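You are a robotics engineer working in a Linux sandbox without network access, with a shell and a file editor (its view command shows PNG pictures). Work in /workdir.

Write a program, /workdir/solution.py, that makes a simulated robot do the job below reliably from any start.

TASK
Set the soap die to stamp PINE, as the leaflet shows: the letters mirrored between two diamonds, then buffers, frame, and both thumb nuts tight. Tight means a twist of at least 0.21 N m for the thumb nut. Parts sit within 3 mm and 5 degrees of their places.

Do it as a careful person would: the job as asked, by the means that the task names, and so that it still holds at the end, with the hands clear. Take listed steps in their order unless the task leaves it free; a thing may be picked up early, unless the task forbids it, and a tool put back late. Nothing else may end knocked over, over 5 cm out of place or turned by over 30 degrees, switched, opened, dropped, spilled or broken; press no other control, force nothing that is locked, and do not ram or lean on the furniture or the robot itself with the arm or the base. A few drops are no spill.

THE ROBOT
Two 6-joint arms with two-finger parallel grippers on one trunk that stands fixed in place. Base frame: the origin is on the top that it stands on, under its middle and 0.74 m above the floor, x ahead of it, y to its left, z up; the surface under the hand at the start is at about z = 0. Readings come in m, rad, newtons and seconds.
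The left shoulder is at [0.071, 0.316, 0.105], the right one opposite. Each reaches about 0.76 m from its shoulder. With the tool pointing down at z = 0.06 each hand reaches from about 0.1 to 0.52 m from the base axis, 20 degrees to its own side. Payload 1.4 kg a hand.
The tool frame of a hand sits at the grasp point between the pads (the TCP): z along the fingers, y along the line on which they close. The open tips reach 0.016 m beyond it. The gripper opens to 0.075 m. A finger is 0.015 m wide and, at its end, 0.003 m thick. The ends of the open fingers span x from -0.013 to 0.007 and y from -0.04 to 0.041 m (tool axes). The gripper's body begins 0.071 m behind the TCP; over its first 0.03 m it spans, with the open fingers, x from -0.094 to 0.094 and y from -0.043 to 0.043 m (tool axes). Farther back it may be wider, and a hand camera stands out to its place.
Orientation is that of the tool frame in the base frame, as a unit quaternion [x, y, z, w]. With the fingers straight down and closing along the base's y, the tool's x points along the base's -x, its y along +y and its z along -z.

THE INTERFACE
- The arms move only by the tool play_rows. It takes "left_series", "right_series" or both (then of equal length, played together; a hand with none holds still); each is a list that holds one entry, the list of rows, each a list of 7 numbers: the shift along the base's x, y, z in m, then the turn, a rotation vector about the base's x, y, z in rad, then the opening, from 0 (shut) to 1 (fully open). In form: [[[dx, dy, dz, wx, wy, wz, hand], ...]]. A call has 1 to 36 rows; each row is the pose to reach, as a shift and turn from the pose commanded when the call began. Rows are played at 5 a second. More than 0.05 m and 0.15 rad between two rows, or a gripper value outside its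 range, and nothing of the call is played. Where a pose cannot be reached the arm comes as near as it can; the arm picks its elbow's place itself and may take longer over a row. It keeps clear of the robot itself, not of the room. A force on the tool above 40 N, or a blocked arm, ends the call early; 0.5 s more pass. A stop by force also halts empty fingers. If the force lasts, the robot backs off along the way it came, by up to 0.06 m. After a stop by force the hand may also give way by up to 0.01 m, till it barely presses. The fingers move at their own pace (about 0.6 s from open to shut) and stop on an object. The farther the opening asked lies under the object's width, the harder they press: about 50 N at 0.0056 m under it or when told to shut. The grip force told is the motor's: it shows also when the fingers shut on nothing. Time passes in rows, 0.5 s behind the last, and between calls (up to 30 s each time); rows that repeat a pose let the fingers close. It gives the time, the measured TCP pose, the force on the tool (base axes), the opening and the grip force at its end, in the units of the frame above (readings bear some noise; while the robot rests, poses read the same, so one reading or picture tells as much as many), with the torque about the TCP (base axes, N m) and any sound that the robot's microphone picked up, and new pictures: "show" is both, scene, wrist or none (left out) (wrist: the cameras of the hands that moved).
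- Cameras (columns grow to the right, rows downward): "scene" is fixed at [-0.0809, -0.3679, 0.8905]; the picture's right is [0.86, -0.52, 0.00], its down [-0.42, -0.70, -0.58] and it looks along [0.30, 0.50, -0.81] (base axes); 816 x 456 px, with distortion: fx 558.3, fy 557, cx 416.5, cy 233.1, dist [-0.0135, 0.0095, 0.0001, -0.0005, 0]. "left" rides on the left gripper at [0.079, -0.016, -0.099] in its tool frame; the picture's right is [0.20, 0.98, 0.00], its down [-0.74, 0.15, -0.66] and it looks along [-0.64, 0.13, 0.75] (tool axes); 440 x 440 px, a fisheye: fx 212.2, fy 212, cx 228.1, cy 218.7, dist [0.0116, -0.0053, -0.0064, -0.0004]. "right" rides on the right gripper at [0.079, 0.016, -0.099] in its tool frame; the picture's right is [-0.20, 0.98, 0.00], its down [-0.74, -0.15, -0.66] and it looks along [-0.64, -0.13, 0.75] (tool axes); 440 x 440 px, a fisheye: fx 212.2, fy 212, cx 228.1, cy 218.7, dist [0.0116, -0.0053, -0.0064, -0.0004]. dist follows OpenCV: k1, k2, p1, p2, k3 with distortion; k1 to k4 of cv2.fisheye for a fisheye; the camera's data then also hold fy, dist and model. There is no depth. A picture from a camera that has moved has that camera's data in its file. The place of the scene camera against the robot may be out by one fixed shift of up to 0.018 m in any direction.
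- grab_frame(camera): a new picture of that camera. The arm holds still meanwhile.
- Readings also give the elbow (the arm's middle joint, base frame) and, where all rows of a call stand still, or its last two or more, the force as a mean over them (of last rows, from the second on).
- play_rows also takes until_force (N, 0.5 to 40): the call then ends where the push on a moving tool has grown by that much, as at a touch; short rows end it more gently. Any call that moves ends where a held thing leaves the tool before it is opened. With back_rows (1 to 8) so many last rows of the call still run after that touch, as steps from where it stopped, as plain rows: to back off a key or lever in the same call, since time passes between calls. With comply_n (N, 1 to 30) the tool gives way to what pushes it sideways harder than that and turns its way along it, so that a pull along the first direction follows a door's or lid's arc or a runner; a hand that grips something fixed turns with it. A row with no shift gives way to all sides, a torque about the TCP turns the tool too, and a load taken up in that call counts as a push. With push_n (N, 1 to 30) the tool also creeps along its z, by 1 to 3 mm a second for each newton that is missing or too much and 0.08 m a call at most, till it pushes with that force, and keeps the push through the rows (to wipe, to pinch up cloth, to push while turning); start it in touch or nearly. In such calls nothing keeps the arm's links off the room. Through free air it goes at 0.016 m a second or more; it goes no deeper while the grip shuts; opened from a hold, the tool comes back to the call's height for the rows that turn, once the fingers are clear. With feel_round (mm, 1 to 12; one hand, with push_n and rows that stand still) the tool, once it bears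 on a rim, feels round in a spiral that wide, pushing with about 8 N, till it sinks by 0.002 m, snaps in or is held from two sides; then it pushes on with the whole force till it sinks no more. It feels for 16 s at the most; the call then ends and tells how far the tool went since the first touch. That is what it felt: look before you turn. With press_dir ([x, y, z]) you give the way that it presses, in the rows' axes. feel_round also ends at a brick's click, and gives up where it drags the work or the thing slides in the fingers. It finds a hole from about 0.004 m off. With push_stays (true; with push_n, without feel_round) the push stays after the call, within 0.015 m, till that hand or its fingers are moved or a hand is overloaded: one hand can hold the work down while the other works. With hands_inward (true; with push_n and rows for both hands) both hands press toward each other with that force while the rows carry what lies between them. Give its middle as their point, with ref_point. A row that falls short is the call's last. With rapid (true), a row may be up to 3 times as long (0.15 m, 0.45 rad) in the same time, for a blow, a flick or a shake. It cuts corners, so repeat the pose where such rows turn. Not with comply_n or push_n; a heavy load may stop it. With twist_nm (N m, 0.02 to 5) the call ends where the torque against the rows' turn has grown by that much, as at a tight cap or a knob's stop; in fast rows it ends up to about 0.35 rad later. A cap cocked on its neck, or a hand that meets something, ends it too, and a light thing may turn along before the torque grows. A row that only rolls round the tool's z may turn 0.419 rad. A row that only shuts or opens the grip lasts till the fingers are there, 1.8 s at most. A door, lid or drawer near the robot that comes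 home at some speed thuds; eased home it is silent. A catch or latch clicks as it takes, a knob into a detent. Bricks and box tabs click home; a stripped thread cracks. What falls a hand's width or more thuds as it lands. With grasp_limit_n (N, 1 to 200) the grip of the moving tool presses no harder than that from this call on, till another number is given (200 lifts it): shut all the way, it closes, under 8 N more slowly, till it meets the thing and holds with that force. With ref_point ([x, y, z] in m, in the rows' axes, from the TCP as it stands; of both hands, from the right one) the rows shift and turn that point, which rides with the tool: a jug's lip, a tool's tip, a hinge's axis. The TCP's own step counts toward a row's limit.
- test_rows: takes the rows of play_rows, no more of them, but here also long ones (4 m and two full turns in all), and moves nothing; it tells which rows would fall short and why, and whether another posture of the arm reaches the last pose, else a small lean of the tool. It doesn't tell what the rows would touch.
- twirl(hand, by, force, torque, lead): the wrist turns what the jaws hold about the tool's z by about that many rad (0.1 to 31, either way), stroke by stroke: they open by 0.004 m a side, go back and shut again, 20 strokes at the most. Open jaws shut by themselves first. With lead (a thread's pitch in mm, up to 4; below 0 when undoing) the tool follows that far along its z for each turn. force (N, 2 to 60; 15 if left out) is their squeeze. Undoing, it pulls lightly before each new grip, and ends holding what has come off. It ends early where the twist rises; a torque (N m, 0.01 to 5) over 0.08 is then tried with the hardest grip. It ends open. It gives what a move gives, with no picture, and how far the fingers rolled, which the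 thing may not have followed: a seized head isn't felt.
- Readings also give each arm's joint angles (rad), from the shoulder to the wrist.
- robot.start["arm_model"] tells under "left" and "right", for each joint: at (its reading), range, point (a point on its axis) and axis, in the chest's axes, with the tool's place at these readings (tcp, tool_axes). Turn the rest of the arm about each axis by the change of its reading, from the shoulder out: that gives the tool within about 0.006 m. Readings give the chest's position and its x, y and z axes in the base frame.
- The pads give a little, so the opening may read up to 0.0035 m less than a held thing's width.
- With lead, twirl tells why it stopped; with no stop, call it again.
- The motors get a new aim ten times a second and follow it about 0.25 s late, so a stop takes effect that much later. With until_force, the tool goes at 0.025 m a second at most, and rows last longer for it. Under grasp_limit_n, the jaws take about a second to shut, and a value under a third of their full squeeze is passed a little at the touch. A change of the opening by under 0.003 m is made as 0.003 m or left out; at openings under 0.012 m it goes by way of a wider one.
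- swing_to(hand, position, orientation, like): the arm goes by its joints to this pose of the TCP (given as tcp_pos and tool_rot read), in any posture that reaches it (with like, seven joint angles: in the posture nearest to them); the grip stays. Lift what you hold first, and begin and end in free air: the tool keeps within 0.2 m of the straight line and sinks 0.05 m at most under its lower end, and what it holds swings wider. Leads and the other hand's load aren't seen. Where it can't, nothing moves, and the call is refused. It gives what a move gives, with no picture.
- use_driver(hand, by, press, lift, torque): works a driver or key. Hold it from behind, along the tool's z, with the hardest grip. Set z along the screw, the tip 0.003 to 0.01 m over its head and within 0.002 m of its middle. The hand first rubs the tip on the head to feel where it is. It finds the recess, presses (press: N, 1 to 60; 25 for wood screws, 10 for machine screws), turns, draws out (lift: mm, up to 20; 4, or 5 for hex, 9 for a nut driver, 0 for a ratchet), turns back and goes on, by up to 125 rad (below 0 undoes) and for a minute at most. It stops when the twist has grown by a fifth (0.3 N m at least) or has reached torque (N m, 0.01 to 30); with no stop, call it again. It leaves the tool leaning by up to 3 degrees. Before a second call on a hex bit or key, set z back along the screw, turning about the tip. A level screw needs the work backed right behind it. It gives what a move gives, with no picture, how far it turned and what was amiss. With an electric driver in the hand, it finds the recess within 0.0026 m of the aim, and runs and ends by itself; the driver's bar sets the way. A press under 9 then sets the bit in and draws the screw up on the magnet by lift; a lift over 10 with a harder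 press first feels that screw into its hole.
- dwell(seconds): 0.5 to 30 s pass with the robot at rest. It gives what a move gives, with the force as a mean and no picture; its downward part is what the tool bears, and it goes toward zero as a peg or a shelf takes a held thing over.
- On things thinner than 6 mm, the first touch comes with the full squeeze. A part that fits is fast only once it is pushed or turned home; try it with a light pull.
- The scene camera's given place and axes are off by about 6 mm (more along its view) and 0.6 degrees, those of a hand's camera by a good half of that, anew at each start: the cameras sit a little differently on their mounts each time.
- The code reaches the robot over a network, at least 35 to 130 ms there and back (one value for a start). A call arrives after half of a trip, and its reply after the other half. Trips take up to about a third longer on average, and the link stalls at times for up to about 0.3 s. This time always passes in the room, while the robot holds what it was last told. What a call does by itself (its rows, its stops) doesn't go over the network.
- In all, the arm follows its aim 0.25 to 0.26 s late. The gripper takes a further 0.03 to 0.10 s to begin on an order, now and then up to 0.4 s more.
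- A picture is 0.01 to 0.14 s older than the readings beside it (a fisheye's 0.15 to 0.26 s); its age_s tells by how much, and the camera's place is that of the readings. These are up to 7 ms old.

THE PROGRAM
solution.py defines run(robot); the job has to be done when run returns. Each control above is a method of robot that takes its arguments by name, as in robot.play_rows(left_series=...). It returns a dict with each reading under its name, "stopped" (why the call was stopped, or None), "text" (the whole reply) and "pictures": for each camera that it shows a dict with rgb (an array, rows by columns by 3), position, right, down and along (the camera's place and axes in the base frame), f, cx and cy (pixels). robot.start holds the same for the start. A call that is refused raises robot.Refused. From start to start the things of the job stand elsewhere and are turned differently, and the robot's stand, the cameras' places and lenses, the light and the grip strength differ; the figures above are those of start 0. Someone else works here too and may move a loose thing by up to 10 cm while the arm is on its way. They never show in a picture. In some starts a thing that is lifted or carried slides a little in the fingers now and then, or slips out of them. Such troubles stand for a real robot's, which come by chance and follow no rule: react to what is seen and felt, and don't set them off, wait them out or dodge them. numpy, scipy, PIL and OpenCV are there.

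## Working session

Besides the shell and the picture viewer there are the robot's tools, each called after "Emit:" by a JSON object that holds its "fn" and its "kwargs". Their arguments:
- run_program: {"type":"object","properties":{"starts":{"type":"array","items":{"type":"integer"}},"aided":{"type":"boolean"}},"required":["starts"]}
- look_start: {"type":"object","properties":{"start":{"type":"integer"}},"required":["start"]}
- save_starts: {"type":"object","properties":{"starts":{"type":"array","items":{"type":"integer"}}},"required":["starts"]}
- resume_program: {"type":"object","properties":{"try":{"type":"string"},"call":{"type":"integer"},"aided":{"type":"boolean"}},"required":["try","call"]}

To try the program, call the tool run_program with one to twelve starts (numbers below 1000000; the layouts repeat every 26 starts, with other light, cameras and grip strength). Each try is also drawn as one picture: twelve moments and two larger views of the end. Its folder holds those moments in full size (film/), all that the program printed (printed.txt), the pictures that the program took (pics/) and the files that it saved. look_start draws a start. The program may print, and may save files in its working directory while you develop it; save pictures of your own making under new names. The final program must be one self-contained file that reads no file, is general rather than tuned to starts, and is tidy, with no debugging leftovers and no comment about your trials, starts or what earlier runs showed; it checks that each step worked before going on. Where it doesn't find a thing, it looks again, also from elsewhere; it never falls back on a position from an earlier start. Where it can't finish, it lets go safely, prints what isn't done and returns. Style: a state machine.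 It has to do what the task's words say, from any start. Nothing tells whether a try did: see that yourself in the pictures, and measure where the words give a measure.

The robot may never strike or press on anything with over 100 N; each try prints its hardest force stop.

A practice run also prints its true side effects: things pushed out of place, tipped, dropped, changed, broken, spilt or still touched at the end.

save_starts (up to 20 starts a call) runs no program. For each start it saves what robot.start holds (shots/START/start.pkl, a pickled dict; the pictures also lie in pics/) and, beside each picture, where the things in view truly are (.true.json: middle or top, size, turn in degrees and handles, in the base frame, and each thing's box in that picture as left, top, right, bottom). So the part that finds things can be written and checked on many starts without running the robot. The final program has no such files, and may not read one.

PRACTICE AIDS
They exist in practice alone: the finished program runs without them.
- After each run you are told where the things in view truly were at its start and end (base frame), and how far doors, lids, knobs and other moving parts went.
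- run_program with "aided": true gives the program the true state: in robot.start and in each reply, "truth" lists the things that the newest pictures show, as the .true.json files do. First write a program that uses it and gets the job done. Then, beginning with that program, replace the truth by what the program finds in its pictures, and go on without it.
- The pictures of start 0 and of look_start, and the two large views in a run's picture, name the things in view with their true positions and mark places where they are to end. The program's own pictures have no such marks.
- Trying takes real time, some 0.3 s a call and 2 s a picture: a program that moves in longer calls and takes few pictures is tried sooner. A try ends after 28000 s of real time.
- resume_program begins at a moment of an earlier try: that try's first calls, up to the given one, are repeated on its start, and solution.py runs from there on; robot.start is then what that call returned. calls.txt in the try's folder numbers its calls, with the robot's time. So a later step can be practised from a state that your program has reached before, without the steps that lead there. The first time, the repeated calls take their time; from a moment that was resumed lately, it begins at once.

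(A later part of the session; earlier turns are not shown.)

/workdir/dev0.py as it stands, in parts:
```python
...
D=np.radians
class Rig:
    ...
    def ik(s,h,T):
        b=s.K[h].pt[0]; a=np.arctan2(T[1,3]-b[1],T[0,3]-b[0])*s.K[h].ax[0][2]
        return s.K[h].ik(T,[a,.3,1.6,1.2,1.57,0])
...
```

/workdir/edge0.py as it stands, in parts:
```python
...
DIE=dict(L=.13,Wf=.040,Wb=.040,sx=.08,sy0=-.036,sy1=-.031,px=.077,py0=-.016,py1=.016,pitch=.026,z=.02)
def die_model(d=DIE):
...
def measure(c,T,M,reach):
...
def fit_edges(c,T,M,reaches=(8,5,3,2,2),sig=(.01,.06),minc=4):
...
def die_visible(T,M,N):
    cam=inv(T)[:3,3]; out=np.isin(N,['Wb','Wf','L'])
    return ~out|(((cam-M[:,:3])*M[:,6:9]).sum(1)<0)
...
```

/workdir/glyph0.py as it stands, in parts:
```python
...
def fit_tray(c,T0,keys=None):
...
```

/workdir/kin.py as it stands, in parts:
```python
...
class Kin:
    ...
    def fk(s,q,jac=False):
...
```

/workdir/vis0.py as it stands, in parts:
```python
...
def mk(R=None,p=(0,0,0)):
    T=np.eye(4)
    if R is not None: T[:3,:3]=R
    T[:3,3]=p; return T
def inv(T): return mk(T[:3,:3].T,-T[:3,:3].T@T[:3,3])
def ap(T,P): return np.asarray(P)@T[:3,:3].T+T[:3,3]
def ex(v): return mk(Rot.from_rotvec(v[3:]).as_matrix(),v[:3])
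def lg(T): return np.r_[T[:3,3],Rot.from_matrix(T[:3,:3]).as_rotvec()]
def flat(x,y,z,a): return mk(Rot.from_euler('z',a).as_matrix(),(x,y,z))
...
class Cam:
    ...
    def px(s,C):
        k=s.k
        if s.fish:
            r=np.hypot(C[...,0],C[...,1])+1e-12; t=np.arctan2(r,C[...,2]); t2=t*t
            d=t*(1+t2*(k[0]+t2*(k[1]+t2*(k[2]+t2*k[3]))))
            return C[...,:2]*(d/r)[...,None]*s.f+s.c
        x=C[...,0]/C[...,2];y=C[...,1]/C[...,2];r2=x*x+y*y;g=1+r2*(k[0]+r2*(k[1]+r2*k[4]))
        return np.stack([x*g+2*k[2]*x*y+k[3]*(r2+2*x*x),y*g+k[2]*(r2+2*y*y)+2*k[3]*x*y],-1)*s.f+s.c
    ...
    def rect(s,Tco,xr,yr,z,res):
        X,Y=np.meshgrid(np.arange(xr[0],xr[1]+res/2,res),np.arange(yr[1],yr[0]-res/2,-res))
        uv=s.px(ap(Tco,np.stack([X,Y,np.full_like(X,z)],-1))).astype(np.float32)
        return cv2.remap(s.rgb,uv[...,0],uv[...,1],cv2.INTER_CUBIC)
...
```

Emit:
{"fn": "run_program", "kwargs": {"starts": [0,7,9,14,16,24], "aided": true}}

```text
start 0: the program ran to its end; ended at 184 s after 77 calls; force stops 0; side effects: none; picture: runs/006_start0/film.png
truly, at the start (base frame, m): letter n type block middle [0.224, 0.458, 0.019], turned -64.0 degrees; diamond type block middle [0.246, 0.406, 0.019], turned -69.0 degrees; letter p type block middle [0.268, 0.355, 0.019], turned 111.0 degrees; letter e type block middle [0.303, 0.431, 0.019], turned -71.0 degrees; letter i type block middle [0.325, 0.379, 0.019], turned -66.0 degrees; diamond type block middle [0.382, 0.404, 0.019], turned -63.0 degrees; die frame middle [0.366, -0.193, 0.017], turned -81.0 degrees; rubber buffer middle [0.256, -0.008, 0.011], turned 4.0 degrees; rubber buffer middle [0.227, -0.092, 0.014], turned -123.0 degrees; thumb nut middle [0.196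, -0.139, 0.016], turned -123.0 degrees; thumb nut middle [0.166, -0.186, 0.016], turned -123.0 degrees; letter l type block middle [0.281, 0.482, 0.019], turned -65.0 degrees; frame rest middle [0.366, -0.193, 0.007], turned -81.0 degrees; letter t type block middle [0.338, 0.507, 0.019], turned 114.0 degrees; type tray middle [0.303, 0.431, 0.006], turned -67.0 degrees; letter h type block middle [0.36, 0.455, 0.019], turned -70.0 degrees
truly, at the end (base frame, m): letter n type block middle [0.224, 0.458, 0.019], turned -64.0 degrees; diamond type block middle [0.246, 0.406, 0.019], turned -69.0 degrees; letter p type block middle [0.268, 0.355, 0.019], turned 111.0 degrees; letter e type block middle [0.303, 0.431, 0.019], turned -71.0 degrees; letter i type block middle [0.325, 0.379, 0.019], turned -66.0 degrees; diamond type block middle [0.382, 0.404, 0.019], turned -63.0 degrees; die frame middle [0.366, -0.193, 0.017], turned -81.0 degrees; rubber buffer middle [0.256, -0.008, 0.011], turned 4.0 degrees; rubber buffer middle [0.227, -0.092, 0.014], turned -123.0 degrees; thumb nut middle [0.196, -0.139, 0.016], turned -123.0 degrees; thumb nut middle [0.166, -0.186, 0.016], turned -123.0 degrees; letter h type block middle [0.36, 0.455, 0.019], turned -70.0 degrees; type tray middle [0.303, 0.431, 0.006], turned -67.0 degrees; letter l type block middle [0.281, 0.482, 0.019], turned -65.0 degrees; letter t type block middle [0.338, 0.507, 0.019], turned 114.0 degrees; frame rest middle [0.366, -0.193, 0.007], turned -81.0 degrees
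left [ 0.30006743  0.16107336  0.         -0.         -0.         -1.72921072]

start 7: the program ran to its end; ended at 189 s after 77 calls; force stops 0; side effects: none; picture: runs/006_start7/film.png
truly, at the start (base frame, m): letter n type block middle [0.2, 0.06, 0.019], turned -57.0 degrees; diamond type block middle [0.228, 0.011, 0.019], turned -62.0 degrees; letter p type block middle [0.255, -0.038, 0.019], turned 118.0 degrees; letter e type block middle [0.281, 0.042, 0.019], turned -64.0 degrees; letter i type block middle [0.309, -0.007, 0.019], turned -59.0 degrees; diamond type block middle [0.363, 0.024, 0.019], turned -56.0 degrees; die frame middle [0.457, -0.587, 0.017], turned -105.0 degrees; rubber buffer middle [0.225, -0.505, 0.014], turned -130.0 degrees; rubber buffer middle [0.22, -0.555, 0.014], turned -112.0 degrees; thumb nut middle [0.18, -0.603, 0.016], turned 16.0 degrees; thumb nut middle [0.178, -0.659, 0.016], turned -112.0 degrees; letter t type block middle [0.307, 0.121, 0.019], turned 121.0 degrees; letter h type block middle [0.335, 0.072, 0.019], turned -63.0 degrees; soap die leaflet middle [0.62, -0.167, 0.133], turned -102.0 degrees; letter l type block middle [0.254, 0.09, 0.019], turned -58.0 degrees; tall cup middle [0.67, 0.3, 0.048], turned -90.0 degrees
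truly, at the end (base frame, m): letter n type block middle [0.2, 0.06, 0.019], turned -57.0 degrees; diamond type block middle [0.228, 0.011, 0.019], turned -62.0 degrees; letter p type block middle [0.255, -0.038, 0.019], turned 118.0 degrees; letter e type block middle [0.281, 0.042, 0.019], turned -64.0 degrees; letter i type block middle [0.309, -0.007, 0.019], turned -59.0 degrees; diamond type block middle [0.363, 0.024, 0.019], turned -56.0 degrees; die frame middle [0.457, -0.587, 0.017], turned -105.0 degrees; thumb nut middle [0.18, -0.603, 0.016], turned 16.0 degrees; thumb nut middle [0.178, -0.659, 0.016], turned -112.0 degrees; type tray middle [0.281, 0.042, 0.006], turned -60.0 degrees; letter l type block middle [0.254, 0.09, 0.019], turned -58.0 degrees; letter h type block middle [0.335, 0.072, 0.019], turned -63.0 degrees; letter t type block middle [0.307, 0.121, 0.019], turned 121.0 degrees; soap die leaflet middle [0.62, -0.167, 0.133], turned -102.0 degrees; tall cup middle [0.67, 0.3, 0.048], turned -90.0 degrees
right [ 0.3202342  -0.24579465  0.         -0.         -0.         -1.57624122]

start 9: the program ran to its end; ended at 173 s after 75 calls; force stops 0; side effects: none; picture: runs/006_start9/film.png
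truly, at the start (base frame, m): letter n type block middle [0.233, 0.503, 0.019], turned -78.0 degrees; diamond type block middle [0.242, 0.448, 0.019], turned -83.0 degrees; letter p type block middle [0.251, 0.392, 0.019], turned 97.0 degrees; letter e type block middle [0.303, 0.458, 0.019], turned -85.0 degrees; letter i type block middle [0.312, 0.403, 0.019], turned -80.0 degrees; diamond type block middle [0.374, 0.413, 0.019], turned -77.0 degrees; die frame middle [0.345, -0.223, 0.017], turned -107.0 degrees; rubber buffer middle [0.118, 0.019, 0.014], turned -52.0 degrees; rubber buffer middle [0.152, -0.026, 0.014], turned -52.0 degrees; thumb nut middle [0.179, -0.088, 0.016], turned -14.0 degrees; thumb nut middle [0.215, -0.127, 0.017], turned -160.0 degrees; frame rest middle [0.345, -0.223, 0.007], turned -107.0 degrees; letter l type block middle [0.294, 0.513, 0.019], turned -79.0 degrees; type tray middle [0.303, 0.458, 0.006], turned -81.0 degrees; letter t type block middle [0.355, 0.523, 0.019], turned 100.0 degrees; letter h type block middle [0.364, 0.468, 0.019], turned -84.0 degrees
truly, at the end (base frame, m): letter n type block middle [0.233, 0.503, 0.019], turned -78.0 degrees; diamond type block middle [0.242, 0.448, 0.019], turned -83.0 degrees; letter p type block middle [0.251, 0.392, 0.019], turned 97.0 degrees; letter e type block middle [0.303, 0.458, 0.019], turned -85.0 degrees; letter i type block middle [0.312, 0.403, 0.019], turned -80.0 degrees; diamond type block middle [0.374, 0.413, 0.019], turned -77.0 degrees; die frame middle [0.345, -0.223, 0.017], turned -107.0 degrees; rubber buffer middle [0.118, 0.019, 0.014], turned -52.0 degrees; rubber buffer middle [0.152, -0.026, 0.014], turned -52.0 degrees; thumb nut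 middle [0.179, -0.088, 0.016], turned -14.0 degrees; thumb nut middle [0.215, -0.127, 0.017], turned -160.0 degrees; letter l type block middle [0.294, 0.513, 0.019], turned -79.0 degrees; type tray middle [0.303, 0.458, 0.006], turned -81.0 degrees; letter h type block middle [0.364, 0.468, 0.019], turned -84.0 degrees; letter t type block middle [0.355, 0.523, 0.019], turned 100.0 degrees; frame rest middle [0.345, -0.223, 0.007], turned -107.0 degrees
left [ 0.32850634  0.15580031  0.          0.          0.         -1.52553442]
unreachable die4
unreachable die20

start 14: the program ran to its end; ended at 185 s after 77 calls; force stops 0; side effects: none; picture: runs/006_start14/film.png
truly, at the start (base frame, m): letter n type block middle [0.119, 0.074, 0.019], turned -25.0 degrees; diamond type block middle [0.168, 0.047, 0.019], turned -30.0 degrees; letter p type block middle [0.218, 0.021, 0.019], turned 150.0 degrees; letter e type block middle [0.198, 0.102, 0.019], turned -32.0 degrees; letter i type block middle [0.247, 0.076, 0.019], turned -27.0 degrees; diamond type block middle [0.276, 0.13, 0.019], turned -24.0 degrees; die frame middle [0.636, -0.33, 0.017], turned -51.0 degrees; rubber buffer middle [0.37, -0.349, 0.014], turned 46.0 degrees; rubber buffer middle [0.421, -0.354, 0.014], turned -58.0 degrees; thumb nut middle [0.491, -0.382, 0.016], turned -12.0 degrees; thumb nut middle [0.546, -0.393, 0.016], turned -12.0 degrees; peg board middle [0.463, -0.376, 0.008], turned -12.0 degrees; letter h type block middle [0.227, 0.157, 0.019], turned -31.0 degrees; letter t type block middle [0.177, 0.183, 0.019], turned 153.0 degrees; frame rest middle [0.636, -0.33, 0.007], turned -51.0 degrees; tall cup middle [0.226, 0.509,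 0.048], turned -45.0 degrees
truly, at the end (base frame, m): letter n type block middle [0.119, 0.074, 0.019], turned -25.0 degrees; diamond type block middle [0.168, 0.047, 0.019], turned -30.0 degrees; letter p type block middle [0.218, 0.021, 0.019], turned 150.0 degrees; letter e type block middle [0.198, 0.102, 0.019], turned -32.0 degrees; letter i type block middle [0.247, 0.076, 0.019], turned -27.0 degrees; diamond type block middle [0.276, 0.13, 0.019], turned -24.0 degrees; die frame middle [0.636, -0.33, 0.017], turned -51.0 degrees; rubber buffer middle [0.421, -0.354, 0.014], turned -58.0 degrees; thumb nut middle [0.491, -0.382, 0.016], turned -12.0 degrees; thumb nut middle [0.546, -0.393, 0.016], turned -12.0 degrees; type tray middle [0.198, 0.102, 0.006], turned -28.0 degrees; letter l type block middle [0.148, 0.128, 0.019], turned -26.0 degrees; letter h type block middle [0.227, 0.157, 0.019], turned -31.0 degrees; letter t type block middle [0.177, 0.183, 0.019], turned 153.0 degrees; tall cup middle [0.226, 0.509, 0.048], turned -45.0 degrees
right [ 0.35032147 -0.15291652  0.          0.          0.         -0.89103379]

start 16: the program ran to its end; ended at 187 s after 77 calls; force stops 0; side effects: none; picture: runs/006_start16/film.png
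truly, at the start (base frame, m): letter n type block middle [0.181, 0.085, 0.019], turned -52.0 degrees; diamond type block middle [0.213, 0.039, 0.019], turned -57.0 degrees; letter p type block middle [0.246, -0.007, 0.019], turned 123.0 degrees; letter e type block middle [0.264, 0.075, 0.019], turned -59.0 degrees; letter i type block middle [0.296, 0.029, 0.019], turned -54.0 degrees; diamond type block middle [0.347, 0.065, 0.019], turned -51.0 degrees; die frame middle [0.4, -0.574, 0.017], turned -93.0 degrees; rubber buffer middle [0.25, -0.444, 0.014], turned -113.0 degrees; rubber buffer middle [0.228, -0.496, 0.014], turned -113.0 degrees; thumb nut middle [0.207, -0.548, 0.016], turned -113.0 degrees; thumb nut middle [0.185, -0.599, 0.016], turned -113.0 degrees; soap die leaflet middle [0.582, -0.383, 0.133], turned -88.0 degrees; letter t type block middle [0.282, 0.156, 0.019], turned 126.0 degrees; letter h type block middle [0.314, 0.11, 0.019], turned -58.0 degrees; letter l type block middle [0.232, 0.12, 0.019], turned -53.0 degrees; tall cup middle [0.67, 0.3, 0.048], turned -90.0 degrees
truly, at the end (base frame, m): diamond type block middle [0.213, 0.039, 0.019], turned -57.0 degrees; letter p type block middle [0.246, -0.007, 0.019], turned 123.0 degrees; letter e type block middle [0.264, 0.075, 0.019], turned -59.0 degrees; letter i type block middle [0.296, 0.029, 0.019], turned -54.0 degrees; diamond type block middle [0.347, 0.065, 0.019], turned -51.0 degrees; die frame middle [0.4, -0.574, 0.017], turned -93.0 degrees; rubber buffer middle [0.25, -0.444, 0.014], turned -113.0 degrees; rubber buffer middle [0.228, -0.496, 0.014], turned -113.0 degrees; thumb nut middle [0.207, -0.548, 0.016], turned -113.0 degrees; thumb nut middle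 [0.185, -0.599, 0.016], turned -113.0 degrees; type tray middle [0.264, 0.075, 0.006], turned -55.0 degrees; letter l type block middle [0.232, 0.12, 0.019], turned -53.0 degrees; letter h type block middle [0.314, 0.11, 0.019], turned -58.0 degrees; letter t type block middle [0.282, 0.156, 0.019], turned 126.0 degrees; tall cup middle [0.67, 0.3, 0.048], turned -90.0 degrees
right [ 0.32619258 -0.24397383  0.         -0.         -0.         -1.68439444]

start 24: the program ran to its end; ended at 169 s after 74 calls; force stops 0; side effects: none; picture: runs/006_start24/film.png
truly, at the start (base frame, m): letter n type block middle [0.19, 0.476, 0.019], turned -67.0 degrees; diamond type block middle [0.209, 0.423, 0.019], turned -72.0 degrees; letter p type block middle [0.228, 0.371, 0.019], turned 108.0 degrees; letter e type block middle [0.267, 0.445, 0.019], turned -74.0 degrees; letter i type block middle [0.287, 0.392, 0.019], turned -69.0 degrees; diamond type block middle [0.345, 0.413, 0.019], turned -66.0 degrees; die frame middle [0.372, -0.195, 0.017], turned -101.0 degrees; rubber buffer middle [0.26, -0.063, 0.014], turned -90.0 degrees; rubber buffer middle [0.26, -0.119, 0.014], turned -90.0 degrees; thumb nut middle [0.245, -0.211, 0.016], turned 71.0 degrees; thumb nut middle [0.182, -0.157, 0.008], turned 77.0 degrees; frame rest middle [0.372, -0.195, 0.007], turned -101.0 degrees; letter l type block middle [0.248, 0.497, 0.019], turned -68.0 degrees; letter t type block middle [0.306, 0.519, 0.019], turned 111.0 degrees; type tray middle [0.267, 0.445, 0.006], turned -70.0 degrees; letter h type block middle [0.326, 0.466, 0.019], turned -73.0 degrees
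truly, at the end (base frame, m): letter n type block middle [0.19, 0.476, 0.019], turned -67.0 degrees; diamond type block middle [0.209, 0.423, 0.019], turned -72.0 degrees; letter p type block middle [0.228, 0.371, 0.019], turned 108.0 degrees; letter e type block middle [0.267, 0.445, 0.019], turned -74.0 degrees; letter i type block middle [0.287, 0.392, 0.019], turned -69.0 degrees; diamond type block middle [0.345, 0.413, 0.019], turned -66.0 degrees; die frame middle [0.372, -0.195, 0.017], turned -101.0 degrees; rubber buffer middle [0.26, -0.063, 0.014], turned -90.0 degrees; rubber buffer middle [0.26, -0.119, 0.014], turned -90.0 degrees; thumb nut middle [0.245, -0.211, 0.016], turned 71.0 degrees; thumb nut middle [0.182, -0.157, 0.008], turned 77.0 degrees; letter h type block middle [0.326, 0.466, 0.019], turned -73.0 degrees; letter t type block middle [0.306, 0.519, 0.019], turned 111.0 degrees; letter l type block middle [0.248, 0.497, 0.019], turned -68.0 degrees; type tray middle [0.267, 0.445, 0.006], turned -70.0 degrees; frame rest middle [0.372, -0.195, 0.007], turned -101.0 degrees
left [ 0.31760338  0.13493769  0.          0.          0.         -1.55741304]
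unreachable die4
unreachable die12
unreachable die20
```

```bash
cd /workdir
cat > tmp/t5.py <<'E'
import sys; sys.path.insert(0,'/workdir')
from dev0 import *
import matplotlib
E
python3 tmp/t5.py 2>&1 | tail -1
cat > tmp/t5.py <<'E'
import sys; sys.path.insert(0,'/workdir')
from dev0 import *
np.set_printoptions(linewidth=200,suppress=True)
for s in (0,16):
    L=pickle.load(open(f'runs/006_start{s}/log.pkl','rb'))
    h=[l for l in L if l[0]=='Td'][0][1]
    i0=[i for i,l in enumerate(L) if l[0]=='fr'][0]; q0=L[i0][2][h]
    for l in L[i0:]:
        if s==16 and l[0] not in('f8','f-8','dwell'): continue
        q=np.array(l[3][h+'_joint angles'])[[0,1,3,4,5,6]]
        print(l[0].ljust(5),np.degrees(q-q0).round(2),'lag',np.degrees(q-l[2][h]).round(2),np.round(l[3][h+'_mean force'],1))
E
python3 tmp/t5.py
```

```text
ModuleNotFoundError: No module named 'matplotlib'
fr    [-0.37 -0.42  0.52 -0.31 -0.21  0.51] lag [-0.37 -0.42  0.52 -0.31 -0.21  0.51] [-3.  -1.5 -1. ]
f1    [-0.37 -0.36  0.52 -0.31 -0.21  0.51] lag [-0.52 -0.66  0.82 -0.61 -0.36  0.36] [-2.5 -0.6 -1.3]
f2    [ 0.14  0.27 -0.39  0.49  0.01  0.51] lag [-0.16 -0.33  0.21 -0.11 -0.29  0.21] [-3.6 -1.8 -1.4]
f3    [ 0.14  0.27 -0.39  0.49  0.01  0.51] lag [-0.31 -0.63  0.51 -0.41 -0.44  0.06] [-2.6 -1.4 -1.4]
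f4    [ 0.43  0.73 -0.8   0.89  0.19  0.57] lag [-0.17 -0.47  0.4  -0.31 -0.41 -0.03] [-3.3 -0.8 -1.8]
f5    [ 0.43  0.73 -0.85  0.89  0.19  0.57] lag [-0.32 -0.77  0.65 -0.61 -0.56 -0.18] [-2.2 -1.1 -0.9]
f6    [ 0.66  1.25 -1.37  1.64  0.42  0.69] lag [-0.24 -0.55  0.43 -0.16 -0.48 -0.21] [-3.  -0.8 -1.3]
f7    [ 0.83  1.65 -1.66  1.93  0.82  0.92] lag [-0.22 -0.45  0.44 -0.17 -0.23 -0.13] [-3.3 -1.1 -1.1]
f8    [ 0.95  1.88 -1.94  2.21  0.93  0.92] lag [-0.25 -0.52  0.46 -0.19 -0.27 -0.28] [-2.7 -0.8 -0.9]
f7    [ 0.95  1.88 -2.06  2.33  0.93  0.92] lag [-0.1  -0.22  0.04  0.23 -0.12 -0.13] [-3.  -1.2 -1. ]
f6    [ 0.95  1.88 -2.06  2.21  0.82  0.92] lag [ 0.05  0.08 -0.26  0.41 -0.08  0.02] [-0.8 -0.5 -0.3]
f5    [ 0.83  1.88 -2.06  1.93  0.82  0.92] lag [ 0.08  0.38 -0.56  0.43  0.07  0.17] [1.8 1.2 0.7]
f4    [ 0.66  1.76 -2.06  1.81  0.7   0.8 ] lag [ 0.06  0.56 -0.86  0.61  0.1   0.2 ] [2.1 1.1 1. ]
f3    [ 0.66  1.76 -1.54  1.41  0.7   0.8 ] lag [ 0.21  0.86 -0.64  0.51  0.25  0.35] [3.2 0.9 1. ]
f2    [ 0.43  1.36 -1.25  1.24  0.53  0.69] lag [ 0.13  0.76 -0.65  0.64  0.23  0.39] [3.3 1.1 0.9]
f1    [ 0.43  1.36 -1.25  1.24  0.53  0.69] lag [ 0.28  1.06 -0.95  0.94  0.38  0.54] [2.5 0.7 0.8]
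f0    [ 0.32  0.85 -0.57  0.44  0.53  0.17] lag [ 0.32  0.85 -0.57  0.44  0.53  0.17] [3.2 1.6 1.2]
f-1   [ 0.14  0.56 -0.39  0.21  0.3   0.11] lag [ 0.29  0.86 -0.69  0.51  0.45  0.26] [2.6 0.8 0.5]
f-2   [-0.09  0.27 -0.05  0.03  0.13 -0.  ] lag [ 0.21  0.87 -0.65  0.63  0.43  0.3 ] [3.  0.8 0.9]
f-3   [-0.26 -0.01  0.41 -0.48 -0.1  -0.12] lag [ 0.19  0.89 -0.49  0.42  0.35  0.33] [2.9 1.2 0.9]
f-4   [-0.37 -0.24  0.64 -0.6  -0.27 -0.12] lag [ 0.23  0.96 -0.56  0.6   0.33  0.48] [2.8 0.8 1.4]
f-5   [-0.49 -0.82  1.15 -1.17 -0.27 -0.17] lag [ 0.26  0.68 -0.35  0.33  0.48  0.58] [3.  1.1 0.9]
f-6   [-0.49 -0.82  1.15 -1.17 -0.27 -0.17] lag [ 0.41  0.98 -0.65  0.63  0.63  0.73] [2.5 0.5 0.8]
f-7   [-0.77 -1.22  1.55 -1.57 -0.62 -0.69] lag [ 0.28  0.88 -0.55  0.53  0.43  0.36] [2.9 1.2 1.2]
f-8   [-0.95 -1.22  1.61 -1.91 -0.79 -0.8 ] lag [ 0.25  1.18 -0.79  0.49  0.41  0.4 ] [2.4 0.7 1. ]
f-7   [-0.95 -1.22  1.61 -1.91 -0.79 -0.8 ] lag [ 0.1   0.88 -0.49  0.19  0.26  0.25] [2.2 0.7 0.9]
f-6   [-0.89 -1.33  1.73 -1.8  -0.79 -0.8 ] lag [ 0.01  0.47 -0.07  0.    0.11  0.1 ] [ 0.7  0.5 -0.3]
f-5   [-0.77 -1.33  1.73 -1.57 -0.79 -0.8 ] lag [-0.02  0.17  0.23 -0.07 -0.04 -0.05] [-2.1 -0.6 -1.2]
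f-4   [-0.77 -1.33  1.73 -1.57 -0.79 -0.8 ] lag [-0.17 -0.13  0.53 -0.37 -0.19 -0.2 ] [-0.6  0.  -0.3]
f-3   [-0.54 -1.22  1.61 -1.4  -0.62 -0.57] lag [-0.09 -0.32  0.71 -0.5  -0.17 -0.12] [-2.5 -0.8 -1.6]
f-2   [-0.54 -1.22  1.61 -1.4  -0.62 -0.57] lag [-0.24 -0.62  1.01 -0.8  -0.32 -0.27] [-1.1 -0.2 -0.5]
f-1   [-0.49 -0.93  0.92 -0.71 -0.62 -0.57] lag [-0.34 -0.63  0.62 -0.41 -0.47 -0.42] [-3.4 -1.1 -1.2]
f0    [-0.09 -0.36  0.35 -0.19 -0.27 -0.4 ] lag [-0.09 -0.36  0.35 -0.19 -0.27 -0.4 ] [-3.5 -1.3 -1.6]
dwell [-0.09 -0.36  0.35 -0.19 -0.27 -0.4 ] lag [-0.09 -0.36  0.35 -0.19 -0.27 -0.4 ] [-2.6 -0.9 -1.1]
dwell [-0.09 -0.36  0.35 -0.19 -0.27 -0.4 ] lag [-0.09 -0.36  0.35 -0.19 -0.27 -0.4 ] [-2.4 -0.8 -1. ]
dwell [-0.09 -0.24  0.24 -0.19 -0.27 -0.4 ] lag [-0.09 -0.24  0.24 -0.19 -0.27 -0.4 ] [-2.2 -0.8 -0.9]
f8    [ 1.06  1.68 -1.64  1.88  0.81  1.09] lag [-0.14 -0.72  0.76 -0.52 -0.39 -0.11] [-1.  -2.9 -1.3]
f-8   [-0.84 -1.59  2.14 -2.02 -0.62 -0.97] lag [ 0.36  0.81 -0.26  0.38  0.58  0.23] [0.6 2.3 0.7]
dwell [-0.03 -0.73  0.77 -0.53 -0.22 -0.  ] lag [-0.03 -0.73  0.77 -0.53 -0.22 -0.  ] [-1.  -2.5 -1. ]
dwell [-0.03 -0.73  0.77 -0.53 -0.22 -0.  ] lag [-0.03 -0.73  0.77 -0.53 -0.22 -0.  ] [-0.9 -2.4 -1. ]
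dwell [-0.03 -0.73  0.77 -0.42 -0.22 -0.  ] lag [-0.03 -0.73  0.77 -0.42 -0.22 -0.  ] [-0.9 -2.2 -0.8]
```

```bash
cd /workdir; cat > tmp/t6.py <<'E'
import sys; sys.path.insert(0,'/workdir')
from dev0 import *; from edge0 import *; from glyph0 import fit_tray
np.set_printoptions(linewidth=200,suppress=True)
M0,N0=die_model(); OUT={}
def coarse(c,T):
    im=c.rect(T,(-.17,.17),(-.09,.09),.02,.001).astype(np.float32); red=np.clip((im[...,0]-im[...,1]-30)/60,0,1)*(im[...,1]<1.5*im[...,2]+8)
    X,Y=np.meshgrid(np.arange(-130,131)*1e-3,np.arange(60,-61,-1)*1e-3); best=None
    for a in np.radians(np.arange(-12,13,1)):
        Q=ap(flat(0,0,0,-a),np.stack([X,Y,0*X],-1)); m=((np.abs(Q[...,0])<.08)&(np.abs(Q[...,1]+.0335)<.003)).astype(np.float32)
        _,v,_,l=cv2.minMaxLoc(cv2.matchTemplate(red.astype(np.float32),m,cv2.TM_CCORR))
        if best is None or v>best[0]: best=(v,a,l)
    return T@flat((best[2][0]-40)*1e-3,(30-best[2][1])*1e-3,0,best[1])
for s in (0,7,9,14,16,24):
    L=pickle.load(open(f'runs/006_start{s}/log.pkl','rb')); _,h,Td,_=[l for l in L if l[0]=='Td'][0]; tr=[l for l in L if l[0]=='tray'][0][2]
    Tt=flat(*tr['centre'][:2],0,D(tr['yaw'])); obs=[]
    for tag,hs,qc,r in L:
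        if r is None or tag.endswith('_') or not(tag.startswith('die') or tag.startswith('tray')): continue
        c=Cam(r['pictures'][h]); q=np.array(r[h+'_joint angles'])[[0,1,3,4,5,6]]
        if tag.startswith('die'):
            T=coarse(c,inv(c.T)@Td); v=die_visible(T,M0,N0); T,res,w,f=fit_edges(c,T,M0[v],reaches=(10,8,5,3,2,2)); v=die_visible(T,M0,N0); T,res,w,f=fit_edges(c,T,M0[v],reaches=(3,2,2))
            good=((np.abs(res)<1)&(w>0)).mean()
            if good<.5: print(s,tag,'bad',good); continue
            obs.append(dict(kind='die',tag=tag,q=q,qc=qc[h],T=T,c=c,r={k:v for k,v in r.items() if k not in('pictures','text')}))
        else:
            T,ks,cc=fit_tray(c,inv(c.T)@Tt)
            if T is None or len(ks)<5: print(s,tag,'bad'); continue
            obs.append(dict(kind='tray',tag=tag,q=q,qc=qc[h],T=T,c=c,r={k:v for k,v in r.items() if k not in('pictures','text')}))
    for o in obs: o['c'].__dict__.pop('ch',None)
    OUT[s]=dict(h=h,Td=Td,Tt=Tt,obs=obs,K=Kin(L[0][3]['arm_model'][h],np.array(L[0][3]['chest position'])))
pickle.dump(OUT,open('tmp/cal.pkl','wb'))
E
time python3 tmp/t6.py
cat > tmp/t7.py <<'E'
import sys; sys.path.insert(0,'/workdir')
from dev0 import *; from edge0 import *
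import edge0
np.set_printoptions(linewidth=200,suppress=True)
C=pickle.load(open('tmp/cal.pkl','rb')); d=dict(DIE); keys=['L','Wf','Wb','sx','sy0','sy1','px','py0','py1']
for it in range(3):
  M0,N0=die_model(d); HH=0;gg=0
  for s,S in C.items():
    H=0;g=0
    for o in S['obs']:
        if o['kind']!='die': continue
        c=o['c']; v=die_visible(o['T'],M0,N0); M,N=M0[v],N0[v]; T,r,w,f=fit_edges(c,o['T'],M,reaches=(2,2)); o['T']=T
        f,n,st=measure(c,T,M,2); r=((c.px(ap(T,M[:,:3]))-f)*n).sum(1); w=np.clip((st-4)/6,0,1)/(1+(r/.6)**2)**2
        J=np.stack([((c.px(ap(T@ex(v),M[:,:3]))-f)*n).sum(1)-r for v in np.eye(6)*1e-5],1)/1e-5
        dn=(((c.px(ap(T,M[:,:3]+1e-5*M[:,6:9]))-f)*n).sum(1)-r)/1e-5
        Jd=np.stack([dn*(N==k) for k in keys],1)
        A=J.T@(J*w[:,None]);B=J.T@(Jd*w[:,None]);Ai=np.linalg.inv(A)
        H=H+Jd.T@(Jd*w[:,None])-B.T@Ai@B; g=g+Jd.T@(w*r)-B.T@Ai@(J.T@(w*r)); c.__dict__.pop('ch')
    fix=np.zeros((2,9));fix[0,0]=1;fix[1,7]=1;fix[1,8]=-1
    if it==2: print(s,np.round(np.linalg.solve(H+1e12*fix.T@fix,-g)*1e3,2))
    HH=HH+H;gg=gg+g
  dx=np.linalg.solve(HH+1e12*fix.T@fix,-gg)
  for k,x in zip(keys,dx): d[k]+=x*(-1 if k in('sy0','py0') else 1)
  print({k:round(float(d[k])*1e3,2) for k in keys})
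pickle.dump(C,open('tmp/cal.pkl','wb'))
E
time python3 tmp/t7.py
```

```text
0 die8 bad 0.4789915966386555
14 die0 bad 0.4318766066838046
{'L': 130.0, 'Wf': 39.92, 'Wb': 40.49, 'sx': 80.04, 'sy0': -36.51, 'sy1': -30.82, 'px': 77.24, 'py0': -16.14, 'py1': 16.14}
{'L': 130.0, 'Wf': 39.91, 'Wb': 40.67, 'sx': 80.04, 'sy0': -36.66, 'sy1': -30.78, 'px': 77.33, 'py0': -16.2, 'py1': 16.2}
0 [ 0.    0.03  0.21  0.    0.05 -0.04  0.01 -0.   -0.  ]
7 [ 0.    0.01  0.06 -0.01  0.03 -0.01  0.06  0.03  0.03]
9 [ 0.    0.08  0.16 -0.04 -0.05 -0.07 -0.06 -0.04 -0.04]
14 [ 0.   -0.03  0.14 -0.01  0.16  0.02  0.06  0.06  0.06]
16 [-0.   -0.03 -0.01 -0.01  0.04  0.01  0.07  0.04  0.04]
24 [ 0.   -0.02  0.    0.05  0.02  0.06  0.06  0.04  0.04]
{'L': 130.0, 'Wf': 39.91, 'Wb': 40.75, 'sx': 80.04, 'sy0': -36.7, 'sy1': -30.78, 'px': 77.37, 'py0': -16.22, 'py1': 16.22}
real	0m35.725s
user	0m52.859s
sys	0m0.395s

real	0m6.415s
user	0m6.404s
sys	0m0.188s
```

```bash
cd /workdir; cat > tmp/t8.py <<'E'
import sys; sys.path.insert(0,'/workdir')
from dev0 import *
np.set_printoptions(linewidth=220,suppress=True)
C=pickle.load(open('tmp/cal.pkl','rb'))
X0={'left':mk(Rot.from_rotvec(np.radians([-34.41,-28.01,74.69])).as_matrix(),[.079,-.016,-.0992]),'right':mk(Rot.from_rotvec(np.radians([-29.55,-36.29,96.76])).as_matrix(),[.079,.016,-.0992])}
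def grav(K,q):
    T,J,P=K.fk(q,True); A=J[3:].T
    pts=[((P[1]+P[2])/2,1.4,1),((P[2]+P[3])/2,1.0,2),(P[4],.45,3),(P[5]*.6+T[:3,3]*.4,.75,5)]
    return np.array([sum(m*np.dot(A[i],np.cross(p-P[i],[0,0,-9.81])) for p,m,k in pts if k>=i) for i in range(6)])
mode=sys.argv[1]
for s,S in C.items():
    K=S['K'];h=S['h'];O=S['obs']
    for o in O:
        o['g']=grav(K,o['q']); o['Tr']=o['c'].T@inv(X0[h]); o['qq']=K.ik(o['Tr'],o['q'])[0] if 'c' in mode else o['q']
    def dq(v,o):
        d=v[:6].copy()
        if 'g' in mode: d+=v[19:25]*o['g']
        if 'b' in mode: d+=v[25:31]*np.tanh((o['q']-o['qc'])/.002)
        if 'l' in mode: d+=v[31:37]*o['q']
        if 's' in mode: d+=v[37:43]*np.sin(o['q'])+v[43:49]*np.cos(o['q'])
        return d
    def res(v):
        out=[v[:6]/.1,v[6:9]/.006,v[9:12]/.01,v[15:16]/.002,v[16:18]/.0004,v[18:19]/.005,v[19:]/.05]
        for o in O:
            W=S['Td']@flat(v[12],v[13],v[15],v[14]) if o['kind']=='die' else S['Tt']@flat(v[16],v[17],0,v[18])
            Tc=K.fk(o['qq']+dq(v,o))@X0[h]@ex(v[6:12]); tcp=ap(Tc@inv(X0[h]),np.zeros(3)); E=W@inv(o['T'])@inv(Tc)
            out.append(np.r_[(ap(E,tcp)-tcp)/.0005,lg(E)[3:]/.004])
        return np.concatenate(out)
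    r=least_squares(res,np.zeros(49),loss='soft_l1',f_scale=2,max_nfev=10); v=r.x; E=r.fun[-6*len(O):].reshape(-1,6)*[.5,.5,.5,.229,.229,.229]
    print(s,h,'rms',np.sqrt((E**2).mean(0)).round(2),'d',np.degrees(v[:6]).round(1),'X',(v[6:9]*1e3).round(1),np.degrees(v[9:12]).round(2),'z',round(v[15]*1e3,1))
    for k,a,b in (('g',19,25),('b',25,31),('l',31,37),('s',37,49)):
        if k in mode: print('      ',k,np.degrees(v[a:b]).round(2))
E
export OMP_NUM_THREADS=1 OPENBLAS_NUM_THREADS=1; (python3 tmp/t8.py _ > tmp/o1; python3 tmp/t8.py gb > tmp/o3) & (python3 tmp/t8.py c > tmp/o2;  python3 tmp/t8.py gbs > tmp/o4); wait; for i in 1 2 3 4; do cat tmp/o$i; echo; done
```

```text
0 left rms [7.12 7.31 3.21 1.9  1.07 4.65] d [-0.1 -0.2  0.   0.  -0.2 -0. ] X [-5.5 -0.4 -5.7] [-0.05 -0.16 -0.06] z 0.2
7 right rms [0.94 3.85 0.63 1.01 0.55 0.22] d [-0.2 -0.1  1.1 -0.3  0.5 -0.2] X [-2.3  1.2  1. ] [-0.21  0.05 -0.13] z -4.4
9 left rms [1.99 1.11 2.07 0.65 1.08 1.7 ] d [-0.  -0.2 -0.2 -0.1 -0.1 -0.1] X [ 4.6  0.8 -8.5] [-0.1  -0.1   0.02] z -1.8
14 right rms [3.89 4.42 0.97 1.35 0.4  1.56] d [ 0.8 -0.8  0.2 -2.7  1.8 -2. ] X [-4.  -5.5  9.1] [-0.33  1.33 -1.15] z -5.1
16 right rms [4.8  2.58 1.04 1.71 1.42 3.28] d [-0.   0.1 -0.  -0.1  0.3 -0. ] X [-5.8 -2.6  7.8] [-0.08 -0.15 -0.08] z -3.5
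24 left rms [0.66 5.66 0.54 0.7  0.43 0.19] d [0.2 0.3 0.8 0.7 0.5 0.4] X [-1.7  3.5 -0.8] [-0.4   0.59  0.01] z -0.1

0 left rms [6.76 7.43 2.98 1.81 1.03 4.61] d [-0.  -0.2  0.   0.  -0.2 -0. ] X [-6.1 -0.6 -5.5] [-0.07 -0.17 -0.06] z 0.7
7 right rms [0.91 3.72 0.55 1.01 0.49 0.22] d [-0.1 -0.3  2.2 -1.4  0.5 -0.2] X [-2.4  3.9 -1.6] [-0.23  0.01 -0.04] z -4.6
9 left rms [2.06 1.11 0.72 0.65 1.1  1.75] d [-0.  -0.2 -0.2 -0.1 -0.1 -0.1] X [  4.8   0.5 -10.4] [-0.09 -0.1   0.02] z -0.3
14 right rms [4.84 4.63 2.14 1.18 1.77 2.69] d [-0.  -0.6 -0.6 -0.9  0.9 -0. ] X [-3.1 -6.7 12.1] [-0.48 -0.06 -0.04] z -7.3
16 right rms [4.82 2.63 1.08 1.68 1.46 3.3 ] d [-0.   0.1 -0.  -0.1  0.3 -0. ] X [-6.1 -2.6  8.1] [-0.09 -0.14 -0.09] z -3.3
24 left rms [0.58 5.51 0.45 0.64 0.43 0.19] d [ 0.3 -0.2  1.3  0.5  0.4  0.7] X [-0.7  4.2 -0.6] [-0.32  0.31  0.21] z 0.4

0 left rms [6.39 7.67 2.85 1.8  0.97 4.33] d [ 0.  -0.1  0.   0.  -0.5  0.1] X [-7.6 -1.1 -3.9] [-0.04 -0.04 -0.12] z 1.7
       g [ 0.   -0.18  0.1   0.   -0.01 -0.  ]
       b [ 0.23 -0.13  0.02  0.19  0.14  0.  ]
7 right rms [0.66 3.45 0.6  0.88 0.53 0.14] d [-0.2 -0.3 -0.1 -0.1  0.5 -0.1] X [-1.9  1.7  0.5] [-0.2  -0.03 -0.16] z -2.6
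       g [ 0.    0.08  0.15  0.25  0.01 -0.  ]
       b [0.26 0.05 0.01 0.03 0.09 0.02]
9 left rms [1.61 0.68 1.1  0.76 0.76 1.47] d [-0.  -0.1 -0.  -0.  -0.1 -0.2] X [ 4.6 -0.4 -5.8] [-0.1  -0.08  0.15] z 1.1
       g [-0.   -0.17  0.03  0.07  0.01  0.  ]
       b [ 0.26 -0.13 -0.05  0.05  0.1   0.04]
14 right rms [4.73 4.46 3.79 1.74 1.06 2.76] d [-0.1 -0.2 -0.1 -0.5  0.8  0.1] X [-2.5 -9.4 17.1] [-0.3  -0.24 -0.11] z -4.4
       g [-0.   -0.17 -0.35  0.07 -0.02 -0.  ]
       b [ 0.24 -0.1  -0.05  0.12 -0.06 -0.1 ]
16 right rms [3.69 1.67 0.64 1.37 0.97 2.92] d [-0.  -0.1 -0.1 -0.2  1.  -0.2] X [-6.1 -2.9  7.2] [-0.4  -0.19 -0.33] z -3.4
       g [ 0.    0.07  0.01  0.09  0.03 -0.  ]
       b [ 0.3  -0.03 -0.18 -0.03  0.14 -0.01]
24 left rms [0.65 5.28 0.52 0.62 0.37 0.11] d [ 0.6  0.2 -0.1  0.3  0.4  0.6] X [-1.8  4.8 -1. ] [-0.24  0.68 -0.08] z 0.8
       g [ 0.   -0.05  0.29  0.32  0.01 -0.  ]
       b [ 0.23 -0.   -0.   -0.    0.03  0.03]

0 left rms [6.16 7.66 2.8  1.73 0.98 4.15] d [-0.  -0.1  0.   0.  -0.4  0.1] X [-7.4 -1.3 -3.9] [-0.07 -0.02 -0.09] z 1.7
       g [ 0.   -0.18  0.12  0.01 -0.   -0.  ]
       b [ 0.24 -0.12  0.02  0.2   0.13  0.01]
       s [ 0.52  0.03  0.04  0.03 -0.36  0.   -0.04 -0.1   0.1  -0.01  0.02  0.09]
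7 right rms [0.67 3.44 0.63 0.85 0.5  0.18] d [-0.1 -0.2 -0.  -0.1  0.3 -0.1] X [-1.9  1.9  0.5] [-0.16 -0.02 -0.13] z -2.3
       g [-0.    0.07  0.17  0.16  0.01 -0.  ]
       b [0.26 0.06 0.   0.03 0.09 0.01]
       s [-0.09  0.08 -0.03 -0.07  0.28 -0.02 -0.08 -0.2   0.13  0.01  0.01 -0.03]
9 left rms [1.57 0.65 1.07 0.75 0.77 1.37] d [-0.  -0.1 -0.  -0.  -0.1 -0.2] X [ 4.5 -0.3 -5.8] [-0.09 -0.07  0.15] z 1.0
       g [-0.   -0.16  0.03  0.06  0.01  0.  ]
       b [ 0.24 -0.12 -0.05  0.05  0.1   0.03]
       s [-0.26  0.01 -0.02 -0.06 -0.06 -0.05 -0.01 -0.07 -0.05  0.06  0.01 -0.13]
14 right rms [4.69 4.43 2.2  1.44 1.03 2.55] d [-0.  -0.2 -0.1 -0.5  0.6  0. ] X [ -2.2 -10.4  16.4] [-0.29 -0.17 -0.11] z -4.4
       g [-0.   -0.08 -0.24  0.06 -0.02 -0.  ]
       b [ 0.29 -0.08 -0.03  0.11 -0.03 -0.08]
       s [ 0.49  0.09 -0.11 -0.45  0.6  -0.1  -0.55 -0.26  0.1  -0.1   0.02 -0.01]
16 right rms [2.8  1.32 0.56 1.2  0.62 1.94] d [ 0.1 -0.3 -0.1 -0.3  0.8 -0.6] X [-6.7 -3.1  6.6] [-0.35  0.25 -0.55] z -4.1
       g [ 0.    0.09  0.2   0.27  0.   -0.  ]
       b [ 0.32  0.02 -0.11 -0.01  0.27  0.01]
       s [ 0.35  0.14 -0.14 -0.31  0.83 -0.07 -0.54 -0.37 -0.08 -0.06  0.03 -0.3 ]
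24 left rms [0.67 5.21 0.52 0.59 0.37 0.14] d [ 0.4  0.3 -0.1  0.2  0.2  0.6] X [-1.7  5.  -0.7] [-0.19  0.65 -0.1 ] z 0.5
       g [-0.   -0.03  0.26  0.32  0.01 -0.  ]
       b [ 0.19 -0.   -0.01  0.    0.04  0.02]
       s [-0.65 -0.25 -0.21  0.19  0.19  0.11  0.26  0.24  0.04  0.02  0.02  0.16]
```

```bash
cd /workdir; python3 - <<'E'
s=open('tmp/t8.py').read()
s=s.replace("r=least_squares(res,np.zeros(49),loss='soft_l1',f_scale=2,max_nfev=10); v=r.x; E=r.fun[","""v=np.zeros(49); act=list(range(19))+[i for k,a,b in (('g',19,25),('b',25,31),('l',31,37),('s',37,49)) if k in mode for i in range(a,b)]
    for it in range(6):
        f=res(v)
        if it<3: J=np.stack([(res(v+1e-6*np.eye(49)[i])-f)/1e-6 for i in act],1)
        w=np.ones(len(f)) if it<2 else 1/np.sqrt(1+(f/2)**2); v[act]-=np.linalg.solve(J.T@(J*w[:,None]),J.T@(w*f))
    E=res(v)[""")
s+="    if 'v' in mode and s in (0,7): print(np.c_[E,np.degrees([o['q'] for o in O])].round(1))\n"
open('tmp/t8.py','w').write(s)
E
export OMP_NUM_THREADS=1 OPENBLAS_NUM_THREADS=1; (python3 tmp/t8.py _ > tmp/o1; python3 tmp/t8.py gb > tmp/o3) & (python3 tmp/t8.py c > tmp/o2;  python3 tmp/t8.py cgb > tmp/o4); wait; for i in 1 2 3 4; do cat tmp/o$i; echo; done
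```

```text
0 left rms [0.92 8.72 2.82 1.06 0.97 0.22] d [-1.4 -0.6  1.4 -1.4 -1.   8.2] X [-1.1  2.3 -8. ] [-0.12  0.16  0.08] z 0.6
7 right rms [0.96 3.7  0.67 1.04 0.49 0.22] d [-0.2 -0.4  2.5 -1.6  0.5 -0.3] X [-1.9  4.4 -2.1] [-0.14 -0.06 -0.  ] z -5.0
9 left rms [0.65 0.85 0.72 0.94 0.62 0.22] d [-0.2 -1.   2.3 -2.5 -0.5 -2.5] X [  1.3   4.5 -13.4] [-0.41  0.29  0.26] z -0.1
14 right rms [3.65 4.19 0.93 1.33 0.31 0.27] d [ 2.3 -1.1  2.9 -5.4  1.7 -4.3] X [-0.1  1.3  1.6] [-0.13  0.28  0.19] z -5.6
16 right rms [1.08 1.08 0.62 1.2  0.42 0.2 ] d [ 0.7 -0.5  3.2 -3.   1.6 -5.7] X [-2.6  1.4  1.1] [-0.18  0.05  0.04] z -6.5
24 left rms [0.62 5.51 0.53 0.65 0.42 0.2 ] d [ 0.5 -0.3  1.5  0.5  0.4  0.9] X [-0.8  4.6 -0.7] [-0.22  0.28  0.25] z 0.7

0 left rms [0.87 8.72 2.82 1.02 0.95 0.22] d [-1.3 -0.5  1.2 -1.3 -1.   8.1] X [-0.9  2.3 -7.9] [-0.18  0.19  0.1 ] z 0.5
7 right rms [0.93 3.69 0.56 1.01 0.49 0.22] d [-0.1 -0.3  2.5 -1.6  0.5 -0.3] X [-2.2  4.6 -2.2] [-0.21 -0.04  0.02] z -4.7
9 left rms [0.67 0.83 0.69 0.93 0.63 0.23] d [-0.3 -0.9  2.3 -2.5 -0.6 -2.6] X [  1.5   4.6 -16.2] [-0.48  0.29  0.25] z -0.1
14 right rms [3.63 4.19 0.83 1.36 0.3  0.27] d [ 2.2 -1.1  2.9 -5.5  1.8 -4.4] X [-0.3  1.1  1.9] [-0.19  0.25  0.17] z -5.8
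16 right rms [1.04 1.11 0.58 1.19 0.42 0.2 ] d [ 0.7 -0.6  3.1 -2.9  1.6 -5.7] X [-3.   0.9  1.8] [-0.25  0.04  0.05] z -6.6
24 left rms [0.57 5.5  0.46 0.65 0.42 0.19] d [ 0.4 -0.2  1.3  0.5  0.4  0.7] X [-0.6  4.2 -0.5] [-0.3   0.27  0.24] z 0.4

0 left rms [0.86 8.78 2.58 1.05 0.95 0.14] d [-1.3  0.  -7.  -0.6 -1.   8.2] X [-0.9  0.5 -6.2] [-0.04  0.21  0.12] z 1.8
       g [ 0.   -0.03  1.65 -0.58  0.26 -0.02]
       b [ 0.23 -0.06 -0.03 -0.02  0.04  0.04]
7 right rms [0.69 3.36 0.7  0.59 0.45 0.12] d [-0.1 -2.6 -2.4  0.6  0.7 -0.1] X [-1.5  0.2  2.8] [ 0.17 -0.12 -0.06] z -0.1
       g [ 0.    0.3   0.66  1.04  1.61 -1.92]
       b [0.23 0.1  0.02 0.02 0.09 0.03]
9 left rms [0.65 0.49 0.57 0.9  0.54 0.11] d [-0.2 -1.3 -2.6 -1.6 -0.6 -2.7] X [  1.4   1.7 -10.1] [-0.24  0.33  0.29] z 0.1
       g [ 0.    0.06  0.9   0.97  1.11 -0.89]
       b [ 0.18 -0.01  0.   -0.04  0.03  0.03]
14 right rms [3.45 3.84 1.09 1.09 0.39 0.25] d [ 2.2 -3.2 -3.6 -3.6  1.9 -4.2] X [-0.1 -1.8  5.1] [0.12 0.34 0.25] z -1.3
       g [ 0.    0.33  0.99  1.35  1.95 -0.74]
       b [ 0.2   0.14  0.03 -0.07  0.09  0.03]
16 right rms [0.8  0.47 0.6  0.71 0.43 0.12] d [ 0.8 -2.8 -2.7 -0.6  1.8 -5.5] X [-2.3 -3.4  6.6] [0.14 0.01 0.  ] z -1.7
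       g [ 0.    0.31  0.83  1.15  1.74 -2.39]
       b [0.22 0.14 0.01 0.04 0.13 0.03]
24 left rms [0.66 5.28 0.42 0.58 0.39 0.13] d [ 0.9  0.8 -4.7  1.4  0.4  0.9] X [-0.6  1.6  2.3] [-0.13  0.33  0.28] z 0.6
       g [ 0.   -0.05  0.97  0.5   0.58 -0.31]
       b [ 0.28  0.01 -0.02  0.01  0.04  0.02]

0 left rms [0.84 8.81 2.63 1.   0.93 0.14] d [-1.3 -0.3 -6.5 -0.4 -1.   8.1] X [-0.7 -0.  -5.5] [-0.1   0.24  0.14] z 1.5
       g [ 0.    0.02  1.51 -0.25  0.22 -0.4 ]
       b [ 0.22 -0.06 -0.03 -0.02  0.05  0.04]
7 right rms [0.68 3.37 0.55 0.55 0.45 0.11] d [ 0.  -2.5 -3.3  0.6  0.7 -0.1] X [-1.8  0.4  2.6] [ 0.1  -0.11 -0.05] z 0.4
       g [ 0.    0.3   0.85  0.9   1.63 -1.82]
       b [ 0.23  0.1  -0.01  0.01  0.09  0.04]
9 left rms [0.64 0.46 0.56 0.89 0.56 0.11] d [-0.3 -1.3 -2.3 -1.5 -0.6 -2.7] X [  1.7   1.5 -12.6] [-0.34  0.34  0.29] z 0.2
       g [ 0.    0.06  0.82  1.01  1.04 -0.55]
       b [ 0.18 -0.02 -0.   -0.02  0.04  0.03]
14 right rms [3.42 3.84 1.01 1.12 0.38 0.25] d [ 2.2 -3.1 -3.1 -3.6  1.9 -4.3] X [-0.2 -2.2  5.6] [0.11 0.32 0.22] z -1.8
       g [ 0.    0.32  0.86  1.48  2.53 -0.91]
       b [ 0.2   0.13  0.01 -0.07  0.1   0.01]
16 right rms [0.7  0.49 0.53 0.7  0.44 0.11] d [ 0.9 -3.  -2.7 -0.6  1.8 -5.5] X [-2.6 -3.7  7.1] [ 0.07 -0.02 -0.01] z -1.6
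       g [ 0.    0.32  0.84  1.06  1.72 -2.29]
       b [0.22 0.15 0.02 0.03 0.13 0.03]
24 left rms [0.58 5.27 0.38 0.58 0.38 0.12] d [ 0.7  1.  -4.3  1.4  0.4  0.7] X [-0.4  1.6  2.1] [-0.22  0.32  0.28] z 0.3
       g [ 0.   -0.06  0.86  0.5   0.44 -0.21]
       b [0.27 0.01 0.01 0.02 0.03 0.02]
```

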